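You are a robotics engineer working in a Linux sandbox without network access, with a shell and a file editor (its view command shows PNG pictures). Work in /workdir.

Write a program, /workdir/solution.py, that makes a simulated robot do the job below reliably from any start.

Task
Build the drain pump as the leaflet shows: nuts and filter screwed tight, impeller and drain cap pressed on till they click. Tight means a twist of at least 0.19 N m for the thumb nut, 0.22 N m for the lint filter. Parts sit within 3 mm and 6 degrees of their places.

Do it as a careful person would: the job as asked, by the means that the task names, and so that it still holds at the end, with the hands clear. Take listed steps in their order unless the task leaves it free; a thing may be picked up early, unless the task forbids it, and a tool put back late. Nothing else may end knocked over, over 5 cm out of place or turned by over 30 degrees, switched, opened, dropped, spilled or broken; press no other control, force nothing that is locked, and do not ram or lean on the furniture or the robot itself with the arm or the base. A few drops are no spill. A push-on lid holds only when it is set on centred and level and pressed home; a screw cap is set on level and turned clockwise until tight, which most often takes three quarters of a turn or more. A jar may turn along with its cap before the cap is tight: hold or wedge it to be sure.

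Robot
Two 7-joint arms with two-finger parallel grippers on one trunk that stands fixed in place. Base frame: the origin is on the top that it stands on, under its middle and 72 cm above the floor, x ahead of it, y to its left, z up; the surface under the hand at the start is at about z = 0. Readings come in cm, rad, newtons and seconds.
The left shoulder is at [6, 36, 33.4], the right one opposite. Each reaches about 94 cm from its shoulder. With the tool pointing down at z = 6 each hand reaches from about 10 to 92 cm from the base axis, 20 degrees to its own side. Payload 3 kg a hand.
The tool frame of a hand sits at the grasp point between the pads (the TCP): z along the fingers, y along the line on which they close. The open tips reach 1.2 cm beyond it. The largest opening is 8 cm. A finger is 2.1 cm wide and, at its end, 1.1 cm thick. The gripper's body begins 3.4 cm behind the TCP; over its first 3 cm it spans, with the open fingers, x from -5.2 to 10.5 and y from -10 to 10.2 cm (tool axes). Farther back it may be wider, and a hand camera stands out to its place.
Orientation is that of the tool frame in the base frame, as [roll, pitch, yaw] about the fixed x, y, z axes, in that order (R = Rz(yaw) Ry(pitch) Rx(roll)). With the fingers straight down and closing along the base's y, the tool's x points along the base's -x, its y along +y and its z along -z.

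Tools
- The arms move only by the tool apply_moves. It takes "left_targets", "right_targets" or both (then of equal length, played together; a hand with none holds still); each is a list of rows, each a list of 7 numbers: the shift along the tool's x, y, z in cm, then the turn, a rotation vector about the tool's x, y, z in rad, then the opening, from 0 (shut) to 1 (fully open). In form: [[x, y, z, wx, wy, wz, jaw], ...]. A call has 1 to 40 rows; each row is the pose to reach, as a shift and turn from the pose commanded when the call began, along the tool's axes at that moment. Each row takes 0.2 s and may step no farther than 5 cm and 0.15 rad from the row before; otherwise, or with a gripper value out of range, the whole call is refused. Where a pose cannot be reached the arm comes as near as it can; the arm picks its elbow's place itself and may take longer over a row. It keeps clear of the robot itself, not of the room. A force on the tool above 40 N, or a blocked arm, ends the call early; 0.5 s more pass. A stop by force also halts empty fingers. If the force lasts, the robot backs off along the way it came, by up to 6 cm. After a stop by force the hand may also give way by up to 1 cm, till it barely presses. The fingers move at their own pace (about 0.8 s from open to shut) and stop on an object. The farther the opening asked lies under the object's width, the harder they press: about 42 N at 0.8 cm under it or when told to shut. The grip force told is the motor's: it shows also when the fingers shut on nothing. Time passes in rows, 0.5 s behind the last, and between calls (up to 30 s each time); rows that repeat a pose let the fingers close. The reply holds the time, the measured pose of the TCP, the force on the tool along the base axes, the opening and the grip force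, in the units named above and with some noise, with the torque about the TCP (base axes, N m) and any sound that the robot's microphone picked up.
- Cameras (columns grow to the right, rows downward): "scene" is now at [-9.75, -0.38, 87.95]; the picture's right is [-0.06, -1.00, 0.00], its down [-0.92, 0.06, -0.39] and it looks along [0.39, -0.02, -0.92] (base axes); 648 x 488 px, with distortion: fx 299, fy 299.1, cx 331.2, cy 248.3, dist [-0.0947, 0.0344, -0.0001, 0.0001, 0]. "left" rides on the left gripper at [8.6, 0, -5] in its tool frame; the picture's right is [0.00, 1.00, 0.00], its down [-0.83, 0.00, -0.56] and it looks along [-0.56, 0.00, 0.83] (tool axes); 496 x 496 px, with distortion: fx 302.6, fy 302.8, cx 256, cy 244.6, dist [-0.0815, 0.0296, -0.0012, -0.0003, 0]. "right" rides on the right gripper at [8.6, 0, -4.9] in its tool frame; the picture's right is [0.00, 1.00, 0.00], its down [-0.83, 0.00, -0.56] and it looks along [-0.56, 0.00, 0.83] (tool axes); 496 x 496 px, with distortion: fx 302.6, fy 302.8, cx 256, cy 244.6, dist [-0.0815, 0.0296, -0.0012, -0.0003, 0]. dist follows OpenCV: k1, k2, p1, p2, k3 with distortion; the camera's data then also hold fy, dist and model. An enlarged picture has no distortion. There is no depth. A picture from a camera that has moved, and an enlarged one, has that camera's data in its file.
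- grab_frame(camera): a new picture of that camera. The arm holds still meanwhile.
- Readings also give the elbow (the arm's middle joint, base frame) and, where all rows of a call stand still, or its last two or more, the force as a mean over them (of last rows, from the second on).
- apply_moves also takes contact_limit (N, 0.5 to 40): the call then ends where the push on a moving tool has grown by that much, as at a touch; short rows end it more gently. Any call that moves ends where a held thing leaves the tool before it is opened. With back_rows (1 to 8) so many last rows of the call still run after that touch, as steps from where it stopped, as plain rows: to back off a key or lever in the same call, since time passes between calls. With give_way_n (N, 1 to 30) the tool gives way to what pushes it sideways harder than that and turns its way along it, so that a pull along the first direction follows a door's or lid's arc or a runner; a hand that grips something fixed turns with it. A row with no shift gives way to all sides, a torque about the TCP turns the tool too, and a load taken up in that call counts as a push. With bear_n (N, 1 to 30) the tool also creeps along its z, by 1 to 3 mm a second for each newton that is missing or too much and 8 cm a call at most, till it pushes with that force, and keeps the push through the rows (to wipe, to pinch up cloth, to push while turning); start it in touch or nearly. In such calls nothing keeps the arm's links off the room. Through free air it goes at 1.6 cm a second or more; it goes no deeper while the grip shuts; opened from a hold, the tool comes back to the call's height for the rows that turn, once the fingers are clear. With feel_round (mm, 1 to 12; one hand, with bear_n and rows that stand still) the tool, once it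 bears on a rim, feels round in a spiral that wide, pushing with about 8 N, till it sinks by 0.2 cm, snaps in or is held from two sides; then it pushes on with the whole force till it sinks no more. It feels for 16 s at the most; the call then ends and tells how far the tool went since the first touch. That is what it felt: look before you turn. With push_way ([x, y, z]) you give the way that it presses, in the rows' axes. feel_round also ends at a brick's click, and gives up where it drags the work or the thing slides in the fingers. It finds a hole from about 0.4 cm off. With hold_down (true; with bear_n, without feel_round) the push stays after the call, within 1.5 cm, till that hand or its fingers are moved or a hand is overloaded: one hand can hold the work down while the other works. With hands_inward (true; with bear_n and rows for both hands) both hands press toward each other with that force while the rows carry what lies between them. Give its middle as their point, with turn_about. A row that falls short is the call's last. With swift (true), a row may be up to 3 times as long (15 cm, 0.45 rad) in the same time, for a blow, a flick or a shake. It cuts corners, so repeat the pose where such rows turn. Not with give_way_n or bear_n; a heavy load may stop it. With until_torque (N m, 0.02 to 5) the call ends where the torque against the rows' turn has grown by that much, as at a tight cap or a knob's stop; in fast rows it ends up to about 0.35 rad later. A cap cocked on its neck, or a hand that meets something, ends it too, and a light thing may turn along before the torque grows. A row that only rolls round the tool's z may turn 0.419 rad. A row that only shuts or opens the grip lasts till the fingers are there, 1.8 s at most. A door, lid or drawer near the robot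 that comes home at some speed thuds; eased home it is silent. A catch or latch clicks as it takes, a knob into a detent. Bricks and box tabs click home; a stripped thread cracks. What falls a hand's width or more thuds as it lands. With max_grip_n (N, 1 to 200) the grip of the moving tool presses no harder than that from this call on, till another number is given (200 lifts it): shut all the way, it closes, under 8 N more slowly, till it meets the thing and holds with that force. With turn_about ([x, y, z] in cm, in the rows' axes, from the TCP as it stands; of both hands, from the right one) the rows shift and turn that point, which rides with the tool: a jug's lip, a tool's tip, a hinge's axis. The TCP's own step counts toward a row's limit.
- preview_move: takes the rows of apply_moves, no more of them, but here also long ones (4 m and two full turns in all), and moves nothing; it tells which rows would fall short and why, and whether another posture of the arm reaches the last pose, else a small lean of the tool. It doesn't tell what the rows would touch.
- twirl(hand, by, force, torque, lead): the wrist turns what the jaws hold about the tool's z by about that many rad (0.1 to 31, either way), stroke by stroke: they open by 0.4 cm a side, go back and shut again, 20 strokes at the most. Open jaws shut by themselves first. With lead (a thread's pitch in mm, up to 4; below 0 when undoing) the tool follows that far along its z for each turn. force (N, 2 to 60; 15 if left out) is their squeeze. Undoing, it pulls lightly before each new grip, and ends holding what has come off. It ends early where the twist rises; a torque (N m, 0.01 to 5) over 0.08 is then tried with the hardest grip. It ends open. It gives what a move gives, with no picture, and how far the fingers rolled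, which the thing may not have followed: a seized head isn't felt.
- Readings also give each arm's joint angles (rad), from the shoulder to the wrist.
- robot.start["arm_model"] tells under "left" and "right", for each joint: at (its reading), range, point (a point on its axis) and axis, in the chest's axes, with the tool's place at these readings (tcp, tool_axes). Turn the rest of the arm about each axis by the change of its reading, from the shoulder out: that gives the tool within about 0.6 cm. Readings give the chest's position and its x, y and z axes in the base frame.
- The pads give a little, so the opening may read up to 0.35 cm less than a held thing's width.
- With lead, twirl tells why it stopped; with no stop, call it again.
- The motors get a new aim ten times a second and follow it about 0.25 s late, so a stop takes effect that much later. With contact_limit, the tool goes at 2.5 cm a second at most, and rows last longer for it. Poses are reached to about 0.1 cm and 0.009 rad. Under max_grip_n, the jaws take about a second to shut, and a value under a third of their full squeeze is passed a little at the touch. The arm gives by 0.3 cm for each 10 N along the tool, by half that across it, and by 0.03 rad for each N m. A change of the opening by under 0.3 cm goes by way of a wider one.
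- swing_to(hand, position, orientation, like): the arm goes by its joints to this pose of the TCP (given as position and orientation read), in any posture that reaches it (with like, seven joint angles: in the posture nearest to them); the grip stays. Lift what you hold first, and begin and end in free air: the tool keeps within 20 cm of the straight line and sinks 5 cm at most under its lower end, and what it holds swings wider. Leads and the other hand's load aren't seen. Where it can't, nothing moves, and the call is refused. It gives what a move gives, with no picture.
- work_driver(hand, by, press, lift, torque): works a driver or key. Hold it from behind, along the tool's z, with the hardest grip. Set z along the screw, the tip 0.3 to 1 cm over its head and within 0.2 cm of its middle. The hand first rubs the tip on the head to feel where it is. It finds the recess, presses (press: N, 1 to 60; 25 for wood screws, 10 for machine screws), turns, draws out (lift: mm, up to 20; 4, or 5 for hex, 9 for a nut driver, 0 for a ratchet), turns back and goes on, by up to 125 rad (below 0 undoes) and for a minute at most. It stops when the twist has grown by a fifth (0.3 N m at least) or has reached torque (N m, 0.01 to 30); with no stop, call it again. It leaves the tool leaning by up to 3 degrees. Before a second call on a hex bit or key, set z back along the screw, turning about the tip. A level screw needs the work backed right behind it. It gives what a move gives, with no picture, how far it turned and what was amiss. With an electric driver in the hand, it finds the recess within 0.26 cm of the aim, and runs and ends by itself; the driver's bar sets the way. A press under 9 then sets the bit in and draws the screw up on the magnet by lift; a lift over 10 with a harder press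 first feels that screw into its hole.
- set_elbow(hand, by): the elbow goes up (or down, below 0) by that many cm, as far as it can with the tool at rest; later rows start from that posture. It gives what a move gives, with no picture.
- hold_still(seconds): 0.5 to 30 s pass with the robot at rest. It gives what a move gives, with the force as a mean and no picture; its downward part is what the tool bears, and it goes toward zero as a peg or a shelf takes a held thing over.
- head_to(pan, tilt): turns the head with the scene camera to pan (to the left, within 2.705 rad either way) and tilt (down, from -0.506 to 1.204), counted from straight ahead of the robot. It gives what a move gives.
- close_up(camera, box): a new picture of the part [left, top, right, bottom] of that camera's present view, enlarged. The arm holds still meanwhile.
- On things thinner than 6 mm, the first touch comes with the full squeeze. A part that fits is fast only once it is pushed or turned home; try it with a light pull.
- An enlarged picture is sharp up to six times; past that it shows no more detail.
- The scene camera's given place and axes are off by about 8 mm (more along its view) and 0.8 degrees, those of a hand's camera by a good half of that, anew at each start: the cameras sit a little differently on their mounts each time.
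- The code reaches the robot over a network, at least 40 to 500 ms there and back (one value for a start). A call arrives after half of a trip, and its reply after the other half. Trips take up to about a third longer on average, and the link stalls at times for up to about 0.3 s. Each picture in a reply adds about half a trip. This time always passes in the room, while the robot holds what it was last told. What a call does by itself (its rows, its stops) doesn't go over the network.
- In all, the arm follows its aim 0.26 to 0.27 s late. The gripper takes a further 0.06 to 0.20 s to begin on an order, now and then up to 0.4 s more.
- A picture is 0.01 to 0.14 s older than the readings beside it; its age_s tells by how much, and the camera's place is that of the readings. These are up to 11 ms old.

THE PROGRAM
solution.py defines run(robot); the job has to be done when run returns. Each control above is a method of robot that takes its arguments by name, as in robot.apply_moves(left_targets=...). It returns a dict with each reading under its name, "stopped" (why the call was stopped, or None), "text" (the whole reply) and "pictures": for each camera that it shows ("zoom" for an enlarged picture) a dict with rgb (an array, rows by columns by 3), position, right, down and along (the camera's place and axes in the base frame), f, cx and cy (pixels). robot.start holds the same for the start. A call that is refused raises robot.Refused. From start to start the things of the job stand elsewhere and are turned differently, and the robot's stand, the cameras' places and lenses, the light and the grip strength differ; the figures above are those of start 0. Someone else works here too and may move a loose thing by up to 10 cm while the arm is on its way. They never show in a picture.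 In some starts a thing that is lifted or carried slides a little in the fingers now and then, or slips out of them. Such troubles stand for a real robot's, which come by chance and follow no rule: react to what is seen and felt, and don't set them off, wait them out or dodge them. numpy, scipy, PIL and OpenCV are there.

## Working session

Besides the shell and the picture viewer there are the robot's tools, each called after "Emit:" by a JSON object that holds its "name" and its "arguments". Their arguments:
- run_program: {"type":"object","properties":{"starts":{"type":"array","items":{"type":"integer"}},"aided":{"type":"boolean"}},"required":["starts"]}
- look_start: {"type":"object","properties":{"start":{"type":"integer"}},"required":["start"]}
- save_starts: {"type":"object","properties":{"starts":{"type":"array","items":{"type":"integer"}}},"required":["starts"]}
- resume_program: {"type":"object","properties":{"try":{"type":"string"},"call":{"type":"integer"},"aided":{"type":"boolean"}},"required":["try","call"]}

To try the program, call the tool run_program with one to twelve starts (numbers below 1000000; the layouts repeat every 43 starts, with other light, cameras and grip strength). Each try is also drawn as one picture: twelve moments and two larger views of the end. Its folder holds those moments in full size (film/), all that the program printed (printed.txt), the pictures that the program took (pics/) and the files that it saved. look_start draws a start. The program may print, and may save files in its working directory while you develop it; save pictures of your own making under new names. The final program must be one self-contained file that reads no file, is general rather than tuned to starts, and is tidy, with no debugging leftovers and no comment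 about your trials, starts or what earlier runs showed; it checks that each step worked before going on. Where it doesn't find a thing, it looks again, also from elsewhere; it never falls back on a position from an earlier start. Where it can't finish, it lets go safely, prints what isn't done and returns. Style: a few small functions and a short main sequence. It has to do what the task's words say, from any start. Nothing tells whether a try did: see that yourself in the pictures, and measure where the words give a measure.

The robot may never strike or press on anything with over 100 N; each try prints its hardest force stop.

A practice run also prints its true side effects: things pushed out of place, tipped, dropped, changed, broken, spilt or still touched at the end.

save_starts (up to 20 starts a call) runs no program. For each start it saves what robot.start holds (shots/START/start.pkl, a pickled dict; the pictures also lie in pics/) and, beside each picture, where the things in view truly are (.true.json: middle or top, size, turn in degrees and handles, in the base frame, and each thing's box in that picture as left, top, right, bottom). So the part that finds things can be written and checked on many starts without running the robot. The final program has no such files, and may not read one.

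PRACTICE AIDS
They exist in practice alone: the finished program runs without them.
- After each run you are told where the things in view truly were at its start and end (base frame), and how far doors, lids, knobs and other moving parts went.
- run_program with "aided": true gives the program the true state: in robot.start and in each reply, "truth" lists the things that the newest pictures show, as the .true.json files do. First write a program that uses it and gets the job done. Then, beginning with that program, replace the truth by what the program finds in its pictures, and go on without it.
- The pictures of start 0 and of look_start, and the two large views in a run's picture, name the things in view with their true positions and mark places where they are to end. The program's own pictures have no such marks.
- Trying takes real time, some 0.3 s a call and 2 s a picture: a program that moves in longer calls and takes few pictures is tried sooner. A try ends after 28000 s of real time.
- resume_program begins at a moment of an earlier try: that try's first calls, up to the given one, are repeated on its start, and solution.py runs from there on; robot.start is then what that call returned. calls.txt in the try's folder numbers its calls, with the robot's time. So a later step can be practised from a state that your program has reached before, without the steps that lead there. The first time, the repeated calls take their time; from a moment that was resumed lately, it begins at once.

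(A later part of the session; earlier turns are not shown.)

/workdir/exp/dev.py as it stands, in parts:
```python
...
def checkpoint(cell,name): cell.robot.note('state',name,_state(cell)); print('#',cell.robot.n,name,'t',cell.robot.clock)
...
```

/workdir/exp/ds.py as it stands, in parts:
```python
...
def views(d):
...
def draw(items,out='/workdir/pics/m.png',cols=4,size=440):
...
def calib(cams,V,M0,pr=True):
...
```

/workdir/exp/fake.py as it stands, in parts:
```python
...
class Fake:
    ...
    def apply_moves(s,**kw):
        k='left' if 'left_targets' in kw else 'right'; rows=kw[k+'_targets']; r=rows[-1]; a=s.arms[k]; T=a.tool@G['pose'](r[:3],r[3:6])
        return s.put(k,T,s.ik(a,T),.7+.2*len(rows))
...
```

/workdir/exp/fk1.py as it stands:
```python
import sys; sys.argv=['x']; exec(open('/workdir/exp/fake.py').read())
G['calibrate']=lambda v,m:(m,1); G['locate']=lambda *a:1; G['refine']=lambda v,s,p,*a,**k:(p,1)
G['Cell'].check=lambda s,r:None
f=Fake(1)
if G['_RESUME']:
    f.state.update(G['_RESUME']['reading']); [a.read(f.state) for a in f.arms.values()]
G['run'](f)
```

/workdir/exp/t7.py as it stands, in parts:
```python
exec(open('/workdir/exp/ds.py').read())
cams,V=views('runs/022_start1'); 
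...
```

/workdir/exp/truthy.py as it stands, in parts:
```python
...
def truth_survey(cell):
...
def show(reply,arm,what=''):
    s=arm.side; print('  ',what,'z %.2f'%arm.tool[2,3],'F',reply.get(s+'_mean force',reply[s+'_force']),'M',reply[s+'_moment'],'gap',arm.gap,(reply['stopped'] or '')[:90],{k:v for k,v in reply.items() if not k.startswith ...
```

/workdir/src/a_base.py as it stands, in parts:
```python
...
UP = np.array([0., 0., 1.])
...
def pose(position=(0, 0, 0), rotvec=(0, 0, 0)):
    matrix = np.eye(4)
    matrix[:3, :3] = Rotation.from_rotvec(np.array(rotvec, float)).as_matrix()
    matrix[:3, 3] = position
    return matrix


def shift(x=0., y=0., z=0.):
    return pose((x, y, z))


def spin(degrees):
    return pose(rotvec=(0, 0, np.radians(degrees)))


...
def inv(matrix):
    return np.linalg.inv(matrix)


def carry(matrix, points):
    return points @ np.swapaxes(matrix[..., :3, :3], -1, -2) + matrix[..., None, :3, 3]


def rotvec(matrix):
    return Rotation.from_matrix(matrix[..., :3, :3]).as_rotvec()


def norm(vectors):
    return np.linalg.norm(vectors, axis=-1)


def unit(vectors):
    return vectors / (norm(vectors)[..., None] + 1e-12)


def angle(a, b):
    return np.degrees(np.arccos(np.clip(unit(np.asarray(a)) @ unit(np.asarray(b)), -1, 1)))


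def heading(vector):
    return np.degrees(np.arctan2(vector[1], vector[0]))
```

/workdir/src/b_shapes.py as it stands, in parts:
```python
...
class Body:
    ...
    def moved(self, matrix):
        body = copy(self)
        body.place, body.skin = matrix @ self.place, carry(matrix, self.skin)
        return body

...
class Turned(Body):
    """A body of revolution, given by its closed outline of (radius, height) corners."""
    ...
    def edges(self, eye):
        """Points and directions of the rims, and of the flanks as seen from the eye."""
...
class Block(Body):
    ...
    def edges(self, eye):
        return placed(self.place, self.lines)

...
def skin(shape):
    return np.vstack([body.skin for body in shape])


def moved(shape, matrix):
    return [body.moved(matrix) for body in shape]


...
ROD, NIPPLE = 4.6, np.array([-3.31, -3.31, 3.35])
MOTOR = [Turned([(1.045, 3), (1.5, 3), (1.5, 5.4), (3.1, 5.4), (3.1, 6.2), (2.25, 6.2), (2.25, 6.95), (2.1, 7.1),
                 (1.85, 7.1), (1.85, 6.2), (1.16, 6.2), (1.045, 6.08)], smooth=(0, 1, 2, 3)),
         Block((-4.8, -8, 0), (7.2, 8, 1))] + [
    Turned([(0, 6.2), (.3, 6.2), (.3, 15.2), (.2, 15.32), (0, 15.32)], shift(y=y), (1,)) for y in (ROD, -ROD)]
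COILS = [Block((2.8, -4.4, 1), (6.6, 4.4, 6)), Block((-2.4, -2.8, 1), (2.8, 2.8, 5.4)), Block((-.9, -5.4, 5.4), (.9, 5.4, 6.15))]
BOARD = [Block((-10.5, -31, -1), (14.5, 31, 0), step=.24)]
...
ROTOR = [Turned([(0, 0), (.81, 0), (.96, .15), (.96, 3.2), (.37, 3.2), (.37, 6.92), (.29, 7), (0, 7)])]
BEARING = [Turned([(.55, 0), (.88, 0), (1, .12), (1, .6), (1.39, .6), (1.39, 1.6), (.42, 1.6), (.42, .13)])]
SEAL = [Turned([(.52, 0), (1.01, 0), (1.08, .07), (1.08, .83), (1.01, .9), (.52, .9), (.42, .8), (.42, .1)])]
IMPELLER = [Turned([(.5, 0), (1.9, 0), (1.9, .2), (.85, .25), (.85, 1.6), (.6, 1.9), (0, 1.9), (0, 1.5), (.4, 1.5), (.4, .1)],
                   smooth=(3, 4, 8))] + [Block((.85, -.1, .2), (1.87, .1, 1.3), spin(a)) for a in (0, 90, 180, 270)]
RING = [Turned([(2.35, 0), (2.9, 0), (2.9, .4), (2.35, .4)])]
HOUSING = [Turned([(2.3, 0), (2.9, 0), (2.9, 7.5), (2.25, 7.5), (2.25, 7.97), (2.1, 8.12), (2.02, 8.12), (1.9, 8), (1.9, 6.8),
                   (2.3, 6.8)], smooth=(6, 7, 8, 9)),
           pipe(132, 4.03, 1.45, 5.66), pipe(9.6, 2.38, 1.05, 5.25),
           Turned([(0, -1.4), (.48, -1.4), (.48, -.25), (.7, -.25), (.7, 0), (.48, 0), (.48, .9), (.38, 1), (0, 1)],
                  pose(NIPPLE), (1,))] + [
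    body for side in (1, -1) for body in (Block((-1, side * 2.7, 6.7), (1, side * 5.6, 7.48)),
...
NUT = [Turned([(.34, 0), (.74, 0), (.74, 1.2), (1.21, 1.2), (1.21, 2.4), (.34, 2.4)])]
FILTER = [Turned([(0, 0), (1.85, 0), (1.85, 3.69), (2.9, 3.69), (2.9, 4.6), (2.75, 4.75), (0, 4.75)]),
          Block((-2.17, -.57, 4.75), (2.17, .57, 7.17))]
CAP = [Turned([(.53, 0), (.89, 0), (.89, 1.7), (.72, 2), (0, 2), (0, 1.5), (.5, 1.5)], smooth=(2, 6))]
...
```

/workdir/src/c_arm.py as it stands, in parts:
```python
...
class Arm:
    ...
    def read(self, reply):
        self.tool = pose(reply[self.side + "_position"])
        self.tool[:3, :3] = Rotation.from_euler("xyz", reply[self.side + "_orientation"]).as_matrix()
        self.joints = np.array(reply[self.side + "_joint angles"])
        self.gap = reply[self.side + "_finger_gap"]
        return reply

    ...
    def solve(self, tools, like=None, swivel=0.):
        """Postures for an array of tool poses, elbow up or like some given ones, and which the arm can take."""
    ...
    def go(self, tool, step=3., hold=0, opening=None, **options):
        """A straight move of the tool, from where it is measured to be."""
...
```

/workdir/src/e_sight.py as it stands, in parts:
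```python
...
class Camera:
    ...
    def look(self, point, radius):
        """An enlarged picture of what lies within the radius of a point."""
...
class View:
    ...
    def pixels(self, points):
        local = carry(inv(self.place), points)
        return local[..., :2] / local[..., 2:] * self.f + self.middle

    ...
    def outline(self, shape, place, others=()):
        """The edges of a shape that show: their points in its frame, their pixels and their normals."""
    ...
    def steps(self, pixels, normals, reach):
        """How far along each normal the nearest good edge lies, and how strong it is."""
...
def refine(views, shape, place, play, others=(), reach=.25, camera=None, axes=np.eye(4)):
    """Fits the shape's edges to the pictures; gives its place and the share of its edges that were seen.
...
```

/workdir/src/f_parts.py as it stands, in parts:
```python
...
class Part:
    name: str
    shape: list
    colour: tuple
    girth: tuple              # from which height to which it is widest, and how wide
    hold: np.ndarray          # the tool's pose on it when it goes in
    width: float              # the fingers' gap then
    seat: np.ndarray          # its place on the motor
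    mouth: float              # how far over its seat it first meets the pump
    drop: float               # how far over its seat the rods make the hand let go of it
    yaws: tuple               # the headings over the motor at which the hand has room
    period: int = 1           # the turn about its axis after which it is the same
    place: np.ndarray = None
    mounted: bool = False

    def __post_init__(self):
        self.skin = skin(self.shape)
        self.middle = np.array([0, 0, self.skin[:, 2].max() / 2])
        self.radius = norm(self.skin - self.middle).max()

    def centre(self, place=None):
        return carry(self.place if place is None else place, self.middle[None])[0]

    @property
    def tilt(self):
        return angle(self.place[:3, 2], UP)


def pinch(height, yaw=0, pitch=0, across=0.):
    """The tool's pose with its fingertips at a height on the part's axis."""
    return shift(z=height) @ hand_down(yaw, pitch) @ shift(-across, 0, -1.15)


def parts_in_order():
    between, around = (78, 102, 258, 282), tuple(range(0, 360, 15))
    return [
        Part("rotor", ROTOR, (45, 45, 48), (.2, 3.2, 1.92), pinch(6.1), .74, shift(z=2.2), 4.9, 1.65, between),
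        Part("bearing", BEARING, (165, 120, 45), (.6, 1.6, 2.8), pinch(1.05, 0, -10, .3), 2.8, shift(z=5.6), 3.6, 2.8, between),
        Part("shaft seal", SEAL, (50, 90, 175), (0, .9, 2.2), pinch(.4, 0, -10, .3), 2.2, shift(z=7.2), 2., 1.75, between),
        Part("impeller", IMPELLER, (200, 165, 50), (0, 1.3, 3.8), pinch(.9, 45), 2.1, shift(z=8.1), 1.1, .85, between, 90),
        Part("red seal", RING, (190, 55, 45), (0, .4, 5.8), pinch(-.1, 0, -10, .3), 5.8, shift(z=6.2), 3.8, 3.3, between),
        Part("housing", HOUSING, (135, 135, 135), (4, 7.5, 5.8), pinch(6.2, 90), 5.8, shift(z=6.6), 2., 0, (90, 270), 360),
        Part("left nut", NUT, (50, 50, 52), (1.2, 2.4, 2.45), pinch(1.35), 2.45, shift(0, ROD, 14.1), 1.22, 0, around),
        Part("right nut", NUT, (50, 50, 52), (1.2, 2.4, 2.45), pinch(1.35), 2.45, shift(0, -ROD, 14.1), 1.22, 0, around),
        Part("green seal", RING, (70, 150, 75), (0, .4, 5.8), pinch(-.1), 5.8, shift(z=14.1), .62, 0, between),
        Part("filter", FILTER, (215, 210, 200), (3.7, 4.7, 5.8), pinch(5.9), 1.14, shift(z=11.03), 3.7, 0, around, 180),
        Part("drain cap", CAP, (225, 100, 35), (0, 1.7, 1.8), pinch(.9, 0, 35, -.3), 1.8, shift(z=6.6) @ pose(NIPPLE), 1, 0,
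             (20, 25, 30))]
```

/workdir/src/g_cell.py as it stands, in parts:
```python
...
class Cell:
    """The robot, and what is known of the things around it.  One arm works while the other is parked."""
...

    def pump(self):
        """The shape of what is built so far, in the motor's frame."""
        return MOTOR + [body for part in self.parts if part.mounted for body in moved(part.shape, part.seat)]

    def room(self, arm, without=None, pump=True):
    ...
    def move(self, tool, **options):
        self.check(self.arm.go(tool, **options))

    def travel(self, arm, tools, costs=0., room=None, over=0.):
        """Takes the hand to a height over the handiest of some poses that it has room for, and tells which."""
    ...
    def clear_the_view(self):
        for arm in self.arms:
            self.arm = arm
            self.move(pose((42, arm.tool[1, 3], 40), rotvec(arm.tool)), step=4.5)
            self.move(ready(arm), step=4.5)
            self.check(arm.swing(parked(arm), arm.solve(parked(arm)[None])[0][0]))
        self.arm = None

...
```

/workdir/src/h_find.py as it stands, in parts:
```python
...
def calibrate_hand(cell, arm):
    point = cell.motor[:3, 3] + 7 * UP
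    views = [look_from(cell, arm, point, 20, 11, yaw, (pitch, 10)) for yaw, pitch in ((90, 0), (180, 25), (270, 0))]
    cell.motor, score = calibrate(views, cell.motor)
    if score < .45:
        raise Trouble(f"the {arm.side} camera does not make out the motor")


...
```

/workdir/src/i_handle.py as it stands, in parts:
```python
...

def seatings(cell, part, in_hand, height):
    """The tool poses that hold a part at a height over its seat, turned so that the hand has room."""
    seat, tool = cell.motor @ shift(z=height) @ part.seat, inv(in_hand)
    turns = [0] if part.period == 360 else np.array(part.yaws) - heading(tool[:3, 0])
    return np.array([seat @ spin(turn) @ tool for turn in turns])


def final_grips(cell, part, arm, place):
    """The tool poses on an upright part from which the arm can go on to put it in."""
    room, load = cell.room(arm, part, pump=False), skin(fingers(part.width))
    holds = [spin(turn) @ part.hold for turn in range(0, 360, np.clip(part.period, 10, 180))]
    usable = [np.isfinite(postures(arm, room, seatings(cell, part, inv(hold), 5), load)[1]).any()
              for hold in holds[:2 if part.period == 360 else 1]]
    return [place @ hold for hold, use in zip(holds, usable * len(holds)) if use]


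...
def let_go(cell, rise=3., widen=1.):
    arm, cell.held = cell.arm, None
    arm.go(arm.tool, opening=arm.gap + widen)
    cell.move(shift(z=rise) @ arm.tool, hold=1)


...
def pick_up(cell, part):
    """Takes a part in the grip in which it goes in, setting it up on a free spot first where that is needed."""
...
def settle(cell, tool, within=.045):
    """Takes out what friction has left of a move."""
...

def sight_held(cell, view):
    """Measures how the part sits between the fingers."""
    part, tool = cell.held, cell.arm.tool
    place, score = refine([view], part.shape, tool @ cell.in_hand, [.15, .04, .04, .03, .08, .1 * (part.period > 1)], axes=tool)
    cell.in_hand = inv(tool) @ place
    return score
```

View /workdir/pics/m.png

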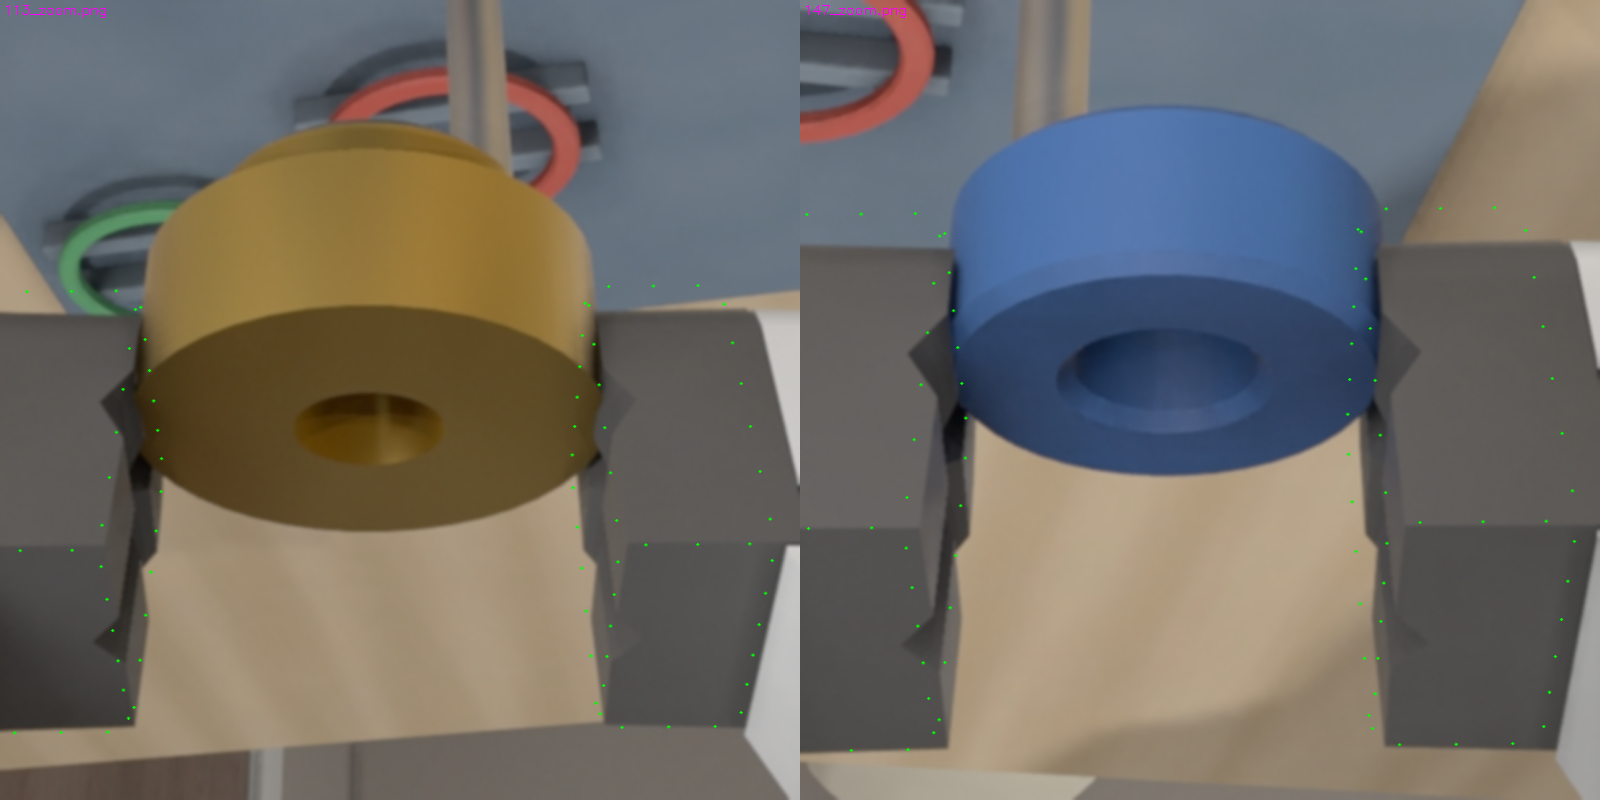

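```bash
cd /workdir && cat > exp/fitdim.py <<'E'
exec(open('/workdir/exp/ds.py').read())
def fitdim(make,p0,groups,iters=6,reach=.12,sig=.15):
    """groups: [(views,place,play,others)]; fits shape params and places jointly"""
    p=np.array(p0,float); P=[g[1] for g in groups]; ch=np.zeros((len(groups),6))
    circ=Turned.circle
    Turned.circle=staticmethod(lambda r,h:(lambda a:np.stack([np.c_[r*np.cos(a),r*np.sin(a),0*a+h],np.c_[-np.sin(a),np.cos(a),0*a]],1))(np.linspace(0,2*np.pi,60,endpoint=False)))
    global line; l0=line
    line=lambda s,e: np.stack([s+(e-s)*((np.arange(10)+.5)/10)[:,None],np.tile(unit(e-s),(10,1))],1)
    pl=lambda i,c: pose(P[i][:3,3]+c[:3],c[3:])@pose(-P[i][:3,3])@P[i]
    for it in range(iters):
        sh=make(*p); obs=[]
        for i,(W,_,play,others) in enumerate(groups):
            for v in W:
                place=pl(i,ch[i]); eye=carry(inv(place),v.place[:3,3][None])[0]; allp=np.vstack([b.edges(eye) for b in sh])[:,0]
                pts,px,n=v.outline(sh,place,others); idx=np.array([norm(allp-q).argmin() for q in pts])
                sc=v.f/norm(eye); off,st=v.steps(px,n,max(1.5,reach*.7**it*sc)); obs.append((i,v,eye,idx,px+n*off[:,None],n,sc,np.clip((st-1)/4,0,1)))
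        def res(x):
            sh=make(*x[:len(p)]); c=x[len(p):].reshape(-1,6); out=[(x[:len(p)]-p0)/sig]
            for i,v,eye,idx,t,n,sc,w in obs: out.append(w*((v.pixels(carry(pl(i,c[i]),np.vstack([b.edges(eye) for b in sh])[idx,0]))-t)*n).sum(1)/(.01*sc+.3))
            return np.concatenate(out+[(c/(np.array([g[2] for g in groups])+1e-5)).ravel()])
        x=np.r_[p,ch.ravel()]
        for _ in range(2):
            r=res(x); J=np.array([res(x+1e-5*e)-r for e in np.eye(len(x))]).T*1e5; w=1/(1+r**2); w[:len(p)]=1; w[-ch.size:]=1
            x=x-np.linalg.solve(J.T@(J*w[:,None]),J.T@(w*r))
        p,ch=x[:len(p)],x[len(p):].reshape(-1,6)
    Turned.circle=staticmethod(circ); line=l0
    return p,[pl(i,c) for i,c in enumerate(ch)]
E
cat > exp/t8.py <<'E'
exec(open('/workdir/exp/fitdim.py').read()); np.set_printoptions(precision=3)
cams,V=views('runs/022_start1'); F={v.file[:3]:v for v in V}
c19,V19=views('runs/019_start62'); calib(c19,V19,shift(30.5,12,1),False); F19={v.file[:3]:v for v in V19}
tab=[.3,.3,.0,0,0,0]; hand=[.3,.3,.3,.05,.05,0]
S=F['147'].state; board=moved(BOARD,S['board'])
mk=lambda r,h,c,ri,ci:[Turned([(ri+ci,0),(r-c,0),(r,c),(r,h-c),(r-c,h),(ri+ci,h),(ri,h-ci),(ri,ci)])]
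g=[([F['135'],F['137']],shift(18.82,23.85,0),tab,board),([F['147']],F['147'].tool@S['in_hand'],hand,[]),([F19['088']],shift(23.05,15.82,1),tab,[])]
p,P=fitdim(mk,[1.08,.9,.1,.42,.1],g); print('seal',p,(inv(F['147'].tool)@P[1])[:3,3]-S['in_hand'][:3,3],P[0][:3,3])
items=[(F['147'],[(mk(*p),P[1])],''),(F['137'],[(mk(*p),P[0],board)],'')]
S=F['113'].state
mk=lambda r,h,ri,rs,hs,c:[Turned([(.55,0),(rs-c,0),(rs,c),(rs,hs),(r,hs),(r,h),(ri,h),(ri,.13)])]
g=[([V[0],V[1]],shift(18.45,6.1,0),tab,board),([F['113']],F['113'].tool@S['in_hand'],hand,[]),([F['129'],F['131']],S['motor']@shift(z=5.6),[.3,.3,.3,0,0,0],moved(MOTOR+moved(ROTOR,shift(z=2.2)),S['motor']))]
p,P=fitdim(mk,[1.39,1.6,.42,1.,.6,.12],g); print('bearing',p,(inv(F['113'].tool)@P[1])[:3,3]-S['in_hand'][:3,3],P[0][:3,3],(inv(S['motor'])@P[2])[:3,3])
items+=[(F['113'],[(mk(*p),P[1])],'')]
c21,V21=views('runs/021_start1'); W=[v for v in V21 if v.name.startswith('rotor')]; S=W[3].state
mk=lambda r,h,c,rs,H,cs:[Turned([(0,0),(r-c,0),(r,c),(r,h),(rs,h),(rs,H-cs),(rs-cs,H),(0,H)])]
g=[(W[:2],shift(27.9,-6.41,1),tab,[]),([W[3]],W[3].tool@S['in_hand'],hand,[]),([F['115'],F['149'],F['131']],S['motor']@shift(z=2.2),[.3,.3,.3,0,0,0],moved(MOTOR,S['motor'])+moved(BEARING,S['motor']@shift(z=5.6)))]
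p,P=fitdim(mk,[.96,3.2,.15,.37,7,.08],g); print('rotor',p,(inv(W[3].tool)@P[1])[:3,3]-S['in_hand'][:3,3],P[0][:3,3],(inv(S['motor'])@P[2])[:3,3])
items+=[(W[3],[(mk(*p),P[1])],'')]
draw(items,cols=4,size=480)
E
python3 exp/t8.py
```

```text
seal [1.103 0.923 0.082 0.445 0.08 ] [ 0.028  0.071 -0.053] [18.834 23.857  0.   ]
bearing [1.4   1.586 0.442 0.977 0.581 0.091] [ 0.082  0.038 -0.042] [18.446  6.112  0.   ] [-0.045 -0.022  5.668]
rotor [0.964 3.298 0.191 0.371 7.106 0.076] [-0.024  0.123  0.074] [27.881 -6.448  1.   ] [-0.054  0.039  2.082]
```

```bash
cd /workdir && python3 - <<'E'
import re
s=open('src/b_shapes.py').read()
s=re.sub(r'\nSEAL = .*','\nSEAL = [Turned([(.53, 0), (1.02, 0), (1.1, .08), (1.1, .83), (1.02, .91), (.53, .91), (.445, .83), (.445, .08)])]',s)
s=re.sub(r'\nBEARING = .*','\nBEARING = [Turned([(.55, 0), (.89, 0), (.99, .1), (.99, .6), (1.4, .6), (1.4, 1.6), (.44, 1.6), (.44, .13)])]',s)
s=re.sub(r'\nROTOR = .*','\nROTOR = [Turned([(0, 0), (.79, 0), (.96, .17), (.96, 3.22), (.37, 3.22), (.37, 6.93), (.29, 7.01), (0, 7.01)])]',s)
open('src/b_shapes.py','w').write(s)
s=open('src/f_parts.py').read()
a=s.index('def parts_in_order')
s=s[:a]+'''def parts_in_order():
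    between, around = (78, 102, 258, 282), tuple(range(0, 360, 15))
    return [
        Part("rotor", ROTOR, (45, 45, 48), (.2, 3.2, 1.92), pinch(6.1), .74, shift(z=2.2), 4.2, 1.55, between),
        Part("bearing", BEARING, (165, 120, 45), (.6, 1.6, 2.8), pinch(1.05, 0, -11, .45), 2.8, shift(z=5.6), 3.6, 2.4, between, onto=ROTOR),
        Part("shaft seal", SEAL, (50, 90, 175), (0, .9, 2.2), pinch(.42, 0, -11, .45), 2.2, shift(z=7.2), 2., 1.3, between, onto=ROTOR),
        Part("impeller", IMPELLER, (200, 165, 50), (0, 1.3, 3.8), pinch(.9, 45), 2.1, shift(z=8.1), 1.1, .7, between, 90, onto=ROTOR),
        Part("red seal", RING, (190, 55, 45), (0, .4, 5.8), pinch(0, 0, -11, .45), 5.8, shift(z=6.2), 3.8, 2.8, between),
        Part("housing", HOUSING, (135, 135, 135), (4, 7.5, 5.8), pinch(6.2, 90), 5.8, shift(z=6.6), 2., 0, (90, 270), 360),
        Part("left nut", NUT, (50, 50, 52), (1.2, 2.4, 2.45), pinch(1.35), 2.45, shift(0, ROD, 14.1), 1.22, 0, around),
        Part("right nut", NUT, (50, 50, 52), (1.2, 2.4, 2.45), pinch(1.35), 2.45, shift(0, -ROD, 14.1), 1.22, 0, around),
        Part("green seal", RING, (70, 150, 75), (0, .4, 5.8), pinch(-.1), 5.8, shift(z=14.1), .62, 0, between, onto=HOUSING),
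        Part("filter", FILTER, (215, 210, 200), (3.7, 4.7, 5.8), pinch(5.9), 1.14, shift(z=11.03), 3.7, 0, around, 180, onto=HOUSING),
        Part("drain cap", CAP, (225, 100, 35), (0, 1.7, 1.8), pinch(.9, 0, 35, -.3), 1.8, shift(z=6.6) @ pose(NIPPLE), 1, 0,
             (20, 25, 30), onto=HOUSING)]
'''
s=s.replace("    place: np.ndarray = None\n","    onto: list = None         # the shape of the part that guides it, if that is not the motor\n    place: np.ndarray = None\n")
open('src/f_parts.py','w').write(s)
s=open('src/i_handle.py').read()
s=s[:s.index('def sight_held')].rstrip()+'\n'
s=s.replace('''def seatings(cell, part, in_hand, height):
    """The tool poses that hold a part at a height over its seat, turned so that the hand has room."""
    seat, tool = cell.motor @ shift(z=height) @ part.seat, inv(in_hand)
''','''def seatings(base, part, in_hand, height):
    """The tool poses that hold a part at a height over its seat, turned so that the hand has room."""
    seat, tool = base @ shift(z=height) @ part.seat, inv(in_hand)
''').replace("seatings(cell, part, inv(hold), 5)","seatings(cell.motor, part, inv(hold), 5)")
open('src/i_handle.py','w').write(s)
E
cat > src/j_fit.py <<'E'


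# ---------------------------------------------------------------- putting in

def sight_held(cell):
    """Measures how the part sits between the fingers, for it may have slid."""
    part, tool, before = cell.held, cell.arm.tool, cell.in_hand
    view = cell.cameras[cell.arm].look(part.centre(tool @ before), part.radius + 1)
    place, score = refine([view], part.shape, tool @ before, [.3, .1, .3, .03, .15, .1 * (part.period > 1)], axes=tool)
    cell.in_hand = inv(tool) @ place
    slid = part.centre(cell.in_hand) - part.centre(before)
    print('   held %.2f' % score, slid, np.degrees(rotvec(cell.in_hand @ inv(before))))
    if norm(slid) < .2:
        cell.in_hand = pose(-slid * [.5, 0, .5]) @ cell.in_hand


def sight_pump(cell, views, part):
    """Measures where the motor is, and gives the motor's place as the part's guide would have it."""
    before = cell.motor
    cell.motor, score = refine(views, cell.pump(), cell.motor, [.3, .3, .01, 0, 0, .03], moved(COILS, cell.motor))
    print('   motor %.2f' % score, cell.motor[:3, 3] - before[:3, 3], '%.2f' % heading(cell.motor[:3, 0]))
    for guide in cell.parts:
        if guide.shape is part.onto:
            others = moved(cell.pump(without=guide), cell.motor)
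            place, score = refine(views, guide.shape, cell.motor @ guide.seat, [.15, .15, .01, 0, 0, .02 * (guide.period > 1)], others)
            print('   guide %.2f' % score, (inv(cell.motor) @ place)[:3, 3])
            return place @ inv(guide.seat)
    return cell.motor


def line_up(cell, part):
    """Brings the held part to just over where it goes in.  Gives the tool's pose for the part on its seat."""
    camera, top = cell.cameras[cell.arm], skin(cell.pump())[:, 2].max() + 1.5 - part.seat[2, 3]
    way = cell.travel(cell.arm, seatings(cell.motor, part, cell.in_hand, max(top, part.mouth + 4)))
    sight_held(cell)
    views, base = [], cell.motor
    for height, radius in (part.mouth + 1.5, 9), (part.mouth + .3, 5):
        views.append(camera.look((base @ part.seat)[:3, 3] + min(part.mouth, 2) * UP, radius))
        views[-1].screens += moved(part.shape, cell.arm.tool @ cell.in_hand)
        base = sight_pump(cell, views, part)
        tool = seatings(base, part, cell.in_hand, height)[way]
        cell.move(tool, step=2, hold=1)
    settle(cell, tool)
    return shift(z=-height) @ tool


def bear(cell, force, rows=3, **options):
    """Presses straight down with a force."""
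    arm = cell.arm
    return arm.read(cell.robot.apply_moves(**{arm.side + "_targets": [[0] * 6 + [arm.opening / 8]] * rows},
                                           bear_n=force, push_way=(-arm.tool[2, :3]).tolist(), **options))
E
python3 - <<'E'
s=open('/workdir/src/g_cell.py').read()
s=s.replace('''    def pump(self):''','''    def pump(self, without=None):''').replace("for part in self.parts if part.mounted for body in moved(part.shape, part.seat)]","for part in self.parts if part.mounted and part is not without\n                        for body in moved(part.shape, part.seat)]")
open('/workdir/src/g_cell.py','w').write(s)
E
cat > exp/p3.py <<'E'
def rel(cell,P): 
    Q=inv(cell.motor)@P; return '%s tilt %.1f'%(Q[:3,3],angle(Q[:3,2],UP))
def sits(cell,part):
    arm=cell.arm; cam=cell.cameras[arm]; seat=cell.motor@part.seat; c=part.centre(seat); views=[cam.look(c,part.radius+2)]
    cell.move(shift(z=7)@arm.tool,hold=1); views.append(cam.look(c,part.radius+2))
    P,s=refine(views,part.shape,seat@spin(heading(part.place[:3,0])),[.3,.3,.5,.05,.05,.3*(part.period>1)],moved(cell.pump()+COILS,cell.motor),.5); print('   sits %.2f'%s,rel(cell,P))
def insert(cell,part):
    arm=cell.arm; seat=line_up(cell,part); over=lambda: arm.tool[2,3]-seat[2,3]
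    r=arm.go(shift(z=part.drop-.05)@seat,step=.25,hold=1,contact_limit=4); show(r,arm,'down %.2f'%over()); print('   at',rel(cell,arm.tool@cell.in_hand))
    if over()>max(part.drop,part.mouth-.5)+.15:
        r=bear(cell,5,feel_round=3); show(r,arm,'felt %.2f'%over()); print('   at',rel(cell,arm.tool@cell.in_hand))
    cell.cameras[arm].look(part.centre(arm.tool@cell.in_hand),part.radius+1.5); part.place=arm.tool@cell.in_hand
    let_go(cell); sits(cell,part)
    if part.shape is IMPELLER:
        top=cell.motor@part.seat@shift(z=1.9); arm.opening=0
        T=[top@pinch(0,y) for y in part.yaws]; k=cell.travel(arm,shift(z=6)@np.array(T)); cell.move(shift(z=1.6)@T[k],hold=1); settle(cell,shift(z=1.6)@T[k])
        r=arm.go(T[k],step=.25,hold=1,contact_limit=3); show(r,arm,'touch %.2f'%(arm.tool[2,3]-T[k][2,3]))
        for f in(5,10,15,20,28): r=bear(cell,f,5); show(r,arm,'press %d %.2f'%(f,arm.tool[2,3]-T[k][2,3]))
        arm.opening=3; cell.move(shift(z=3)@arm.tool,hold=1); sits(cell,part)
    part.mounted=True
def prepare(cell):
    cell.clear_the_view(); truth_survey(cell)
    for arm in cell.arms[::-1]: calibrate_hand(cell,arm); print(arm.side,cell.motor[:3,3])
def install(cell,part):
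    if not cell.held: pick_up(cell,part); checkpoint(cell,part.name+' held')
    insert(cell,part)
def run(robot):
    cell=Cell(robot); prepare(cell)
    for part in cell.parts[:6]: install(cell,part)
    checkpoint(cell,'end')
E
python3 - <<'E'
s=open('/workdir/exp/truthy.py').read()
s=s.replace("(reply['stopped'] or '')[:90],{k:v for k,v in reply.items() if not k.startswith(('left','right','chest','head'))","(reply['stopped'] or '')[:200].split('): ')[-1].split('; the comm')[0],{k:v for k,v in reply.items() if not k.startswith(('left','right','chest','head','stopped'))")
open('/workdir/exp/truthy.py','w').write(s)
E
python3 exp/res.py 022 'shaft seal held' && ./mk.sh exp/truthy.py exp/p3.py exp/state.py exp/dev.py; sed -i 's/r=rows\[-1\]; a=s.arms\[k\];/r=rows[-1]; a=s.arms[k]; s.state[k+"_finger_gap"]=max(8*r[6],1);/' exp/fake.py; python3 exp/fk1.py | cut -c1-100| grep -v -e held -e motor -e sits -e far -e ' up ' -e down -e gap -e guide; rm -f log.pkl
```

```text
022_start1 call 114
# 114 shaft seal t 0
   at [ 0.   -0.    8.45] tilt 0.0
# 129 impeller t 227.00491288079408
   near 1.00 [21.7 11.6  2. ] 0.00011459665254114654 False
   near 1.00 [24.   28.    1.95] 0.00011459665254114654 True
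   at [ 0.   -0.    8.75] tilt 0.0
# 186 red seal t 294.83805578365394
   near 1.00 [33.5 33.5  2. ] 0.00011459665254114654 True
   at [ 0.   -0.    8.95] tilt 0.0
# 213 housing t 320.45104985226885
   near 1.00 [38.2 -4.   5.1] 0.00011459665254114654 True
   at [ 0.   -0.    6.55] tilt 0.0
# 238 end t 346.5966218064966
calls 238 clock 346.5966218064966 real 51 cpu 54
```

```bash
cd /workdir && ls && wc -l src/*.py exp/*.py && cat mk.sh
```

```text
exp
mk.sh
pics
runs
shots
solution.py
src
start0
    71 src/a_base.py
   158 src/b_shapes.py
    81 src/c_arm.py
    51 src/d_room.py
   173 src/e_sight.py
    54 src/f_parts.py
   109 src/g_cell.py
    63 src/h_find.py
   151 src/i_handle.py
    51 src/j_fit.py
    16 exp/depth.py
    17 exp/depth2.py
    48 exp/dev.py
    45 exp/ds.py
    27 exp/e1.py
    38 exp/e10.py
    17 exp/e11.py
    63 exp/e12.py
    25 exp/e2.py
    17 exp/e3.py
    32 exp/e4.py
    20 exp/e5.py
    17 exp/e6.py
    18 exp/e7.py
    33 exp/e8.py
    22 exp/e9.py
    27 exp/fake.py
    27 exp/fitdim.py
     7 exp/fk1.py
    65 exp/lib0.py
    15 exp/m_calib.py
    36 exp/m_hous.py
     9 exp/m_hous2.py
    21 exp/m_motor.py
    13 exp/m_motor2.py
    17 exp/m_side.py
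    99 exp/meas.py
    10 exp/mont.py
    34 exp/p1.py
    36 exp/p2.py
    30 exp/p3.py
     6 exp/res.py
     2 exp/state.py
    12 exp/t1.py
    18 exp/t2.py
    35 exp/t3.py
     9 exp/t4.py
    10 exp/t5.py
    10 exp/t6.py
     9 exp/t7.py
    20 exp/t8.py
    17 exp/truthy.py
  2011 total
#!/bin/sh
cd /workdir; cat src/[a-y]_*.py "$@" > solution.py
```

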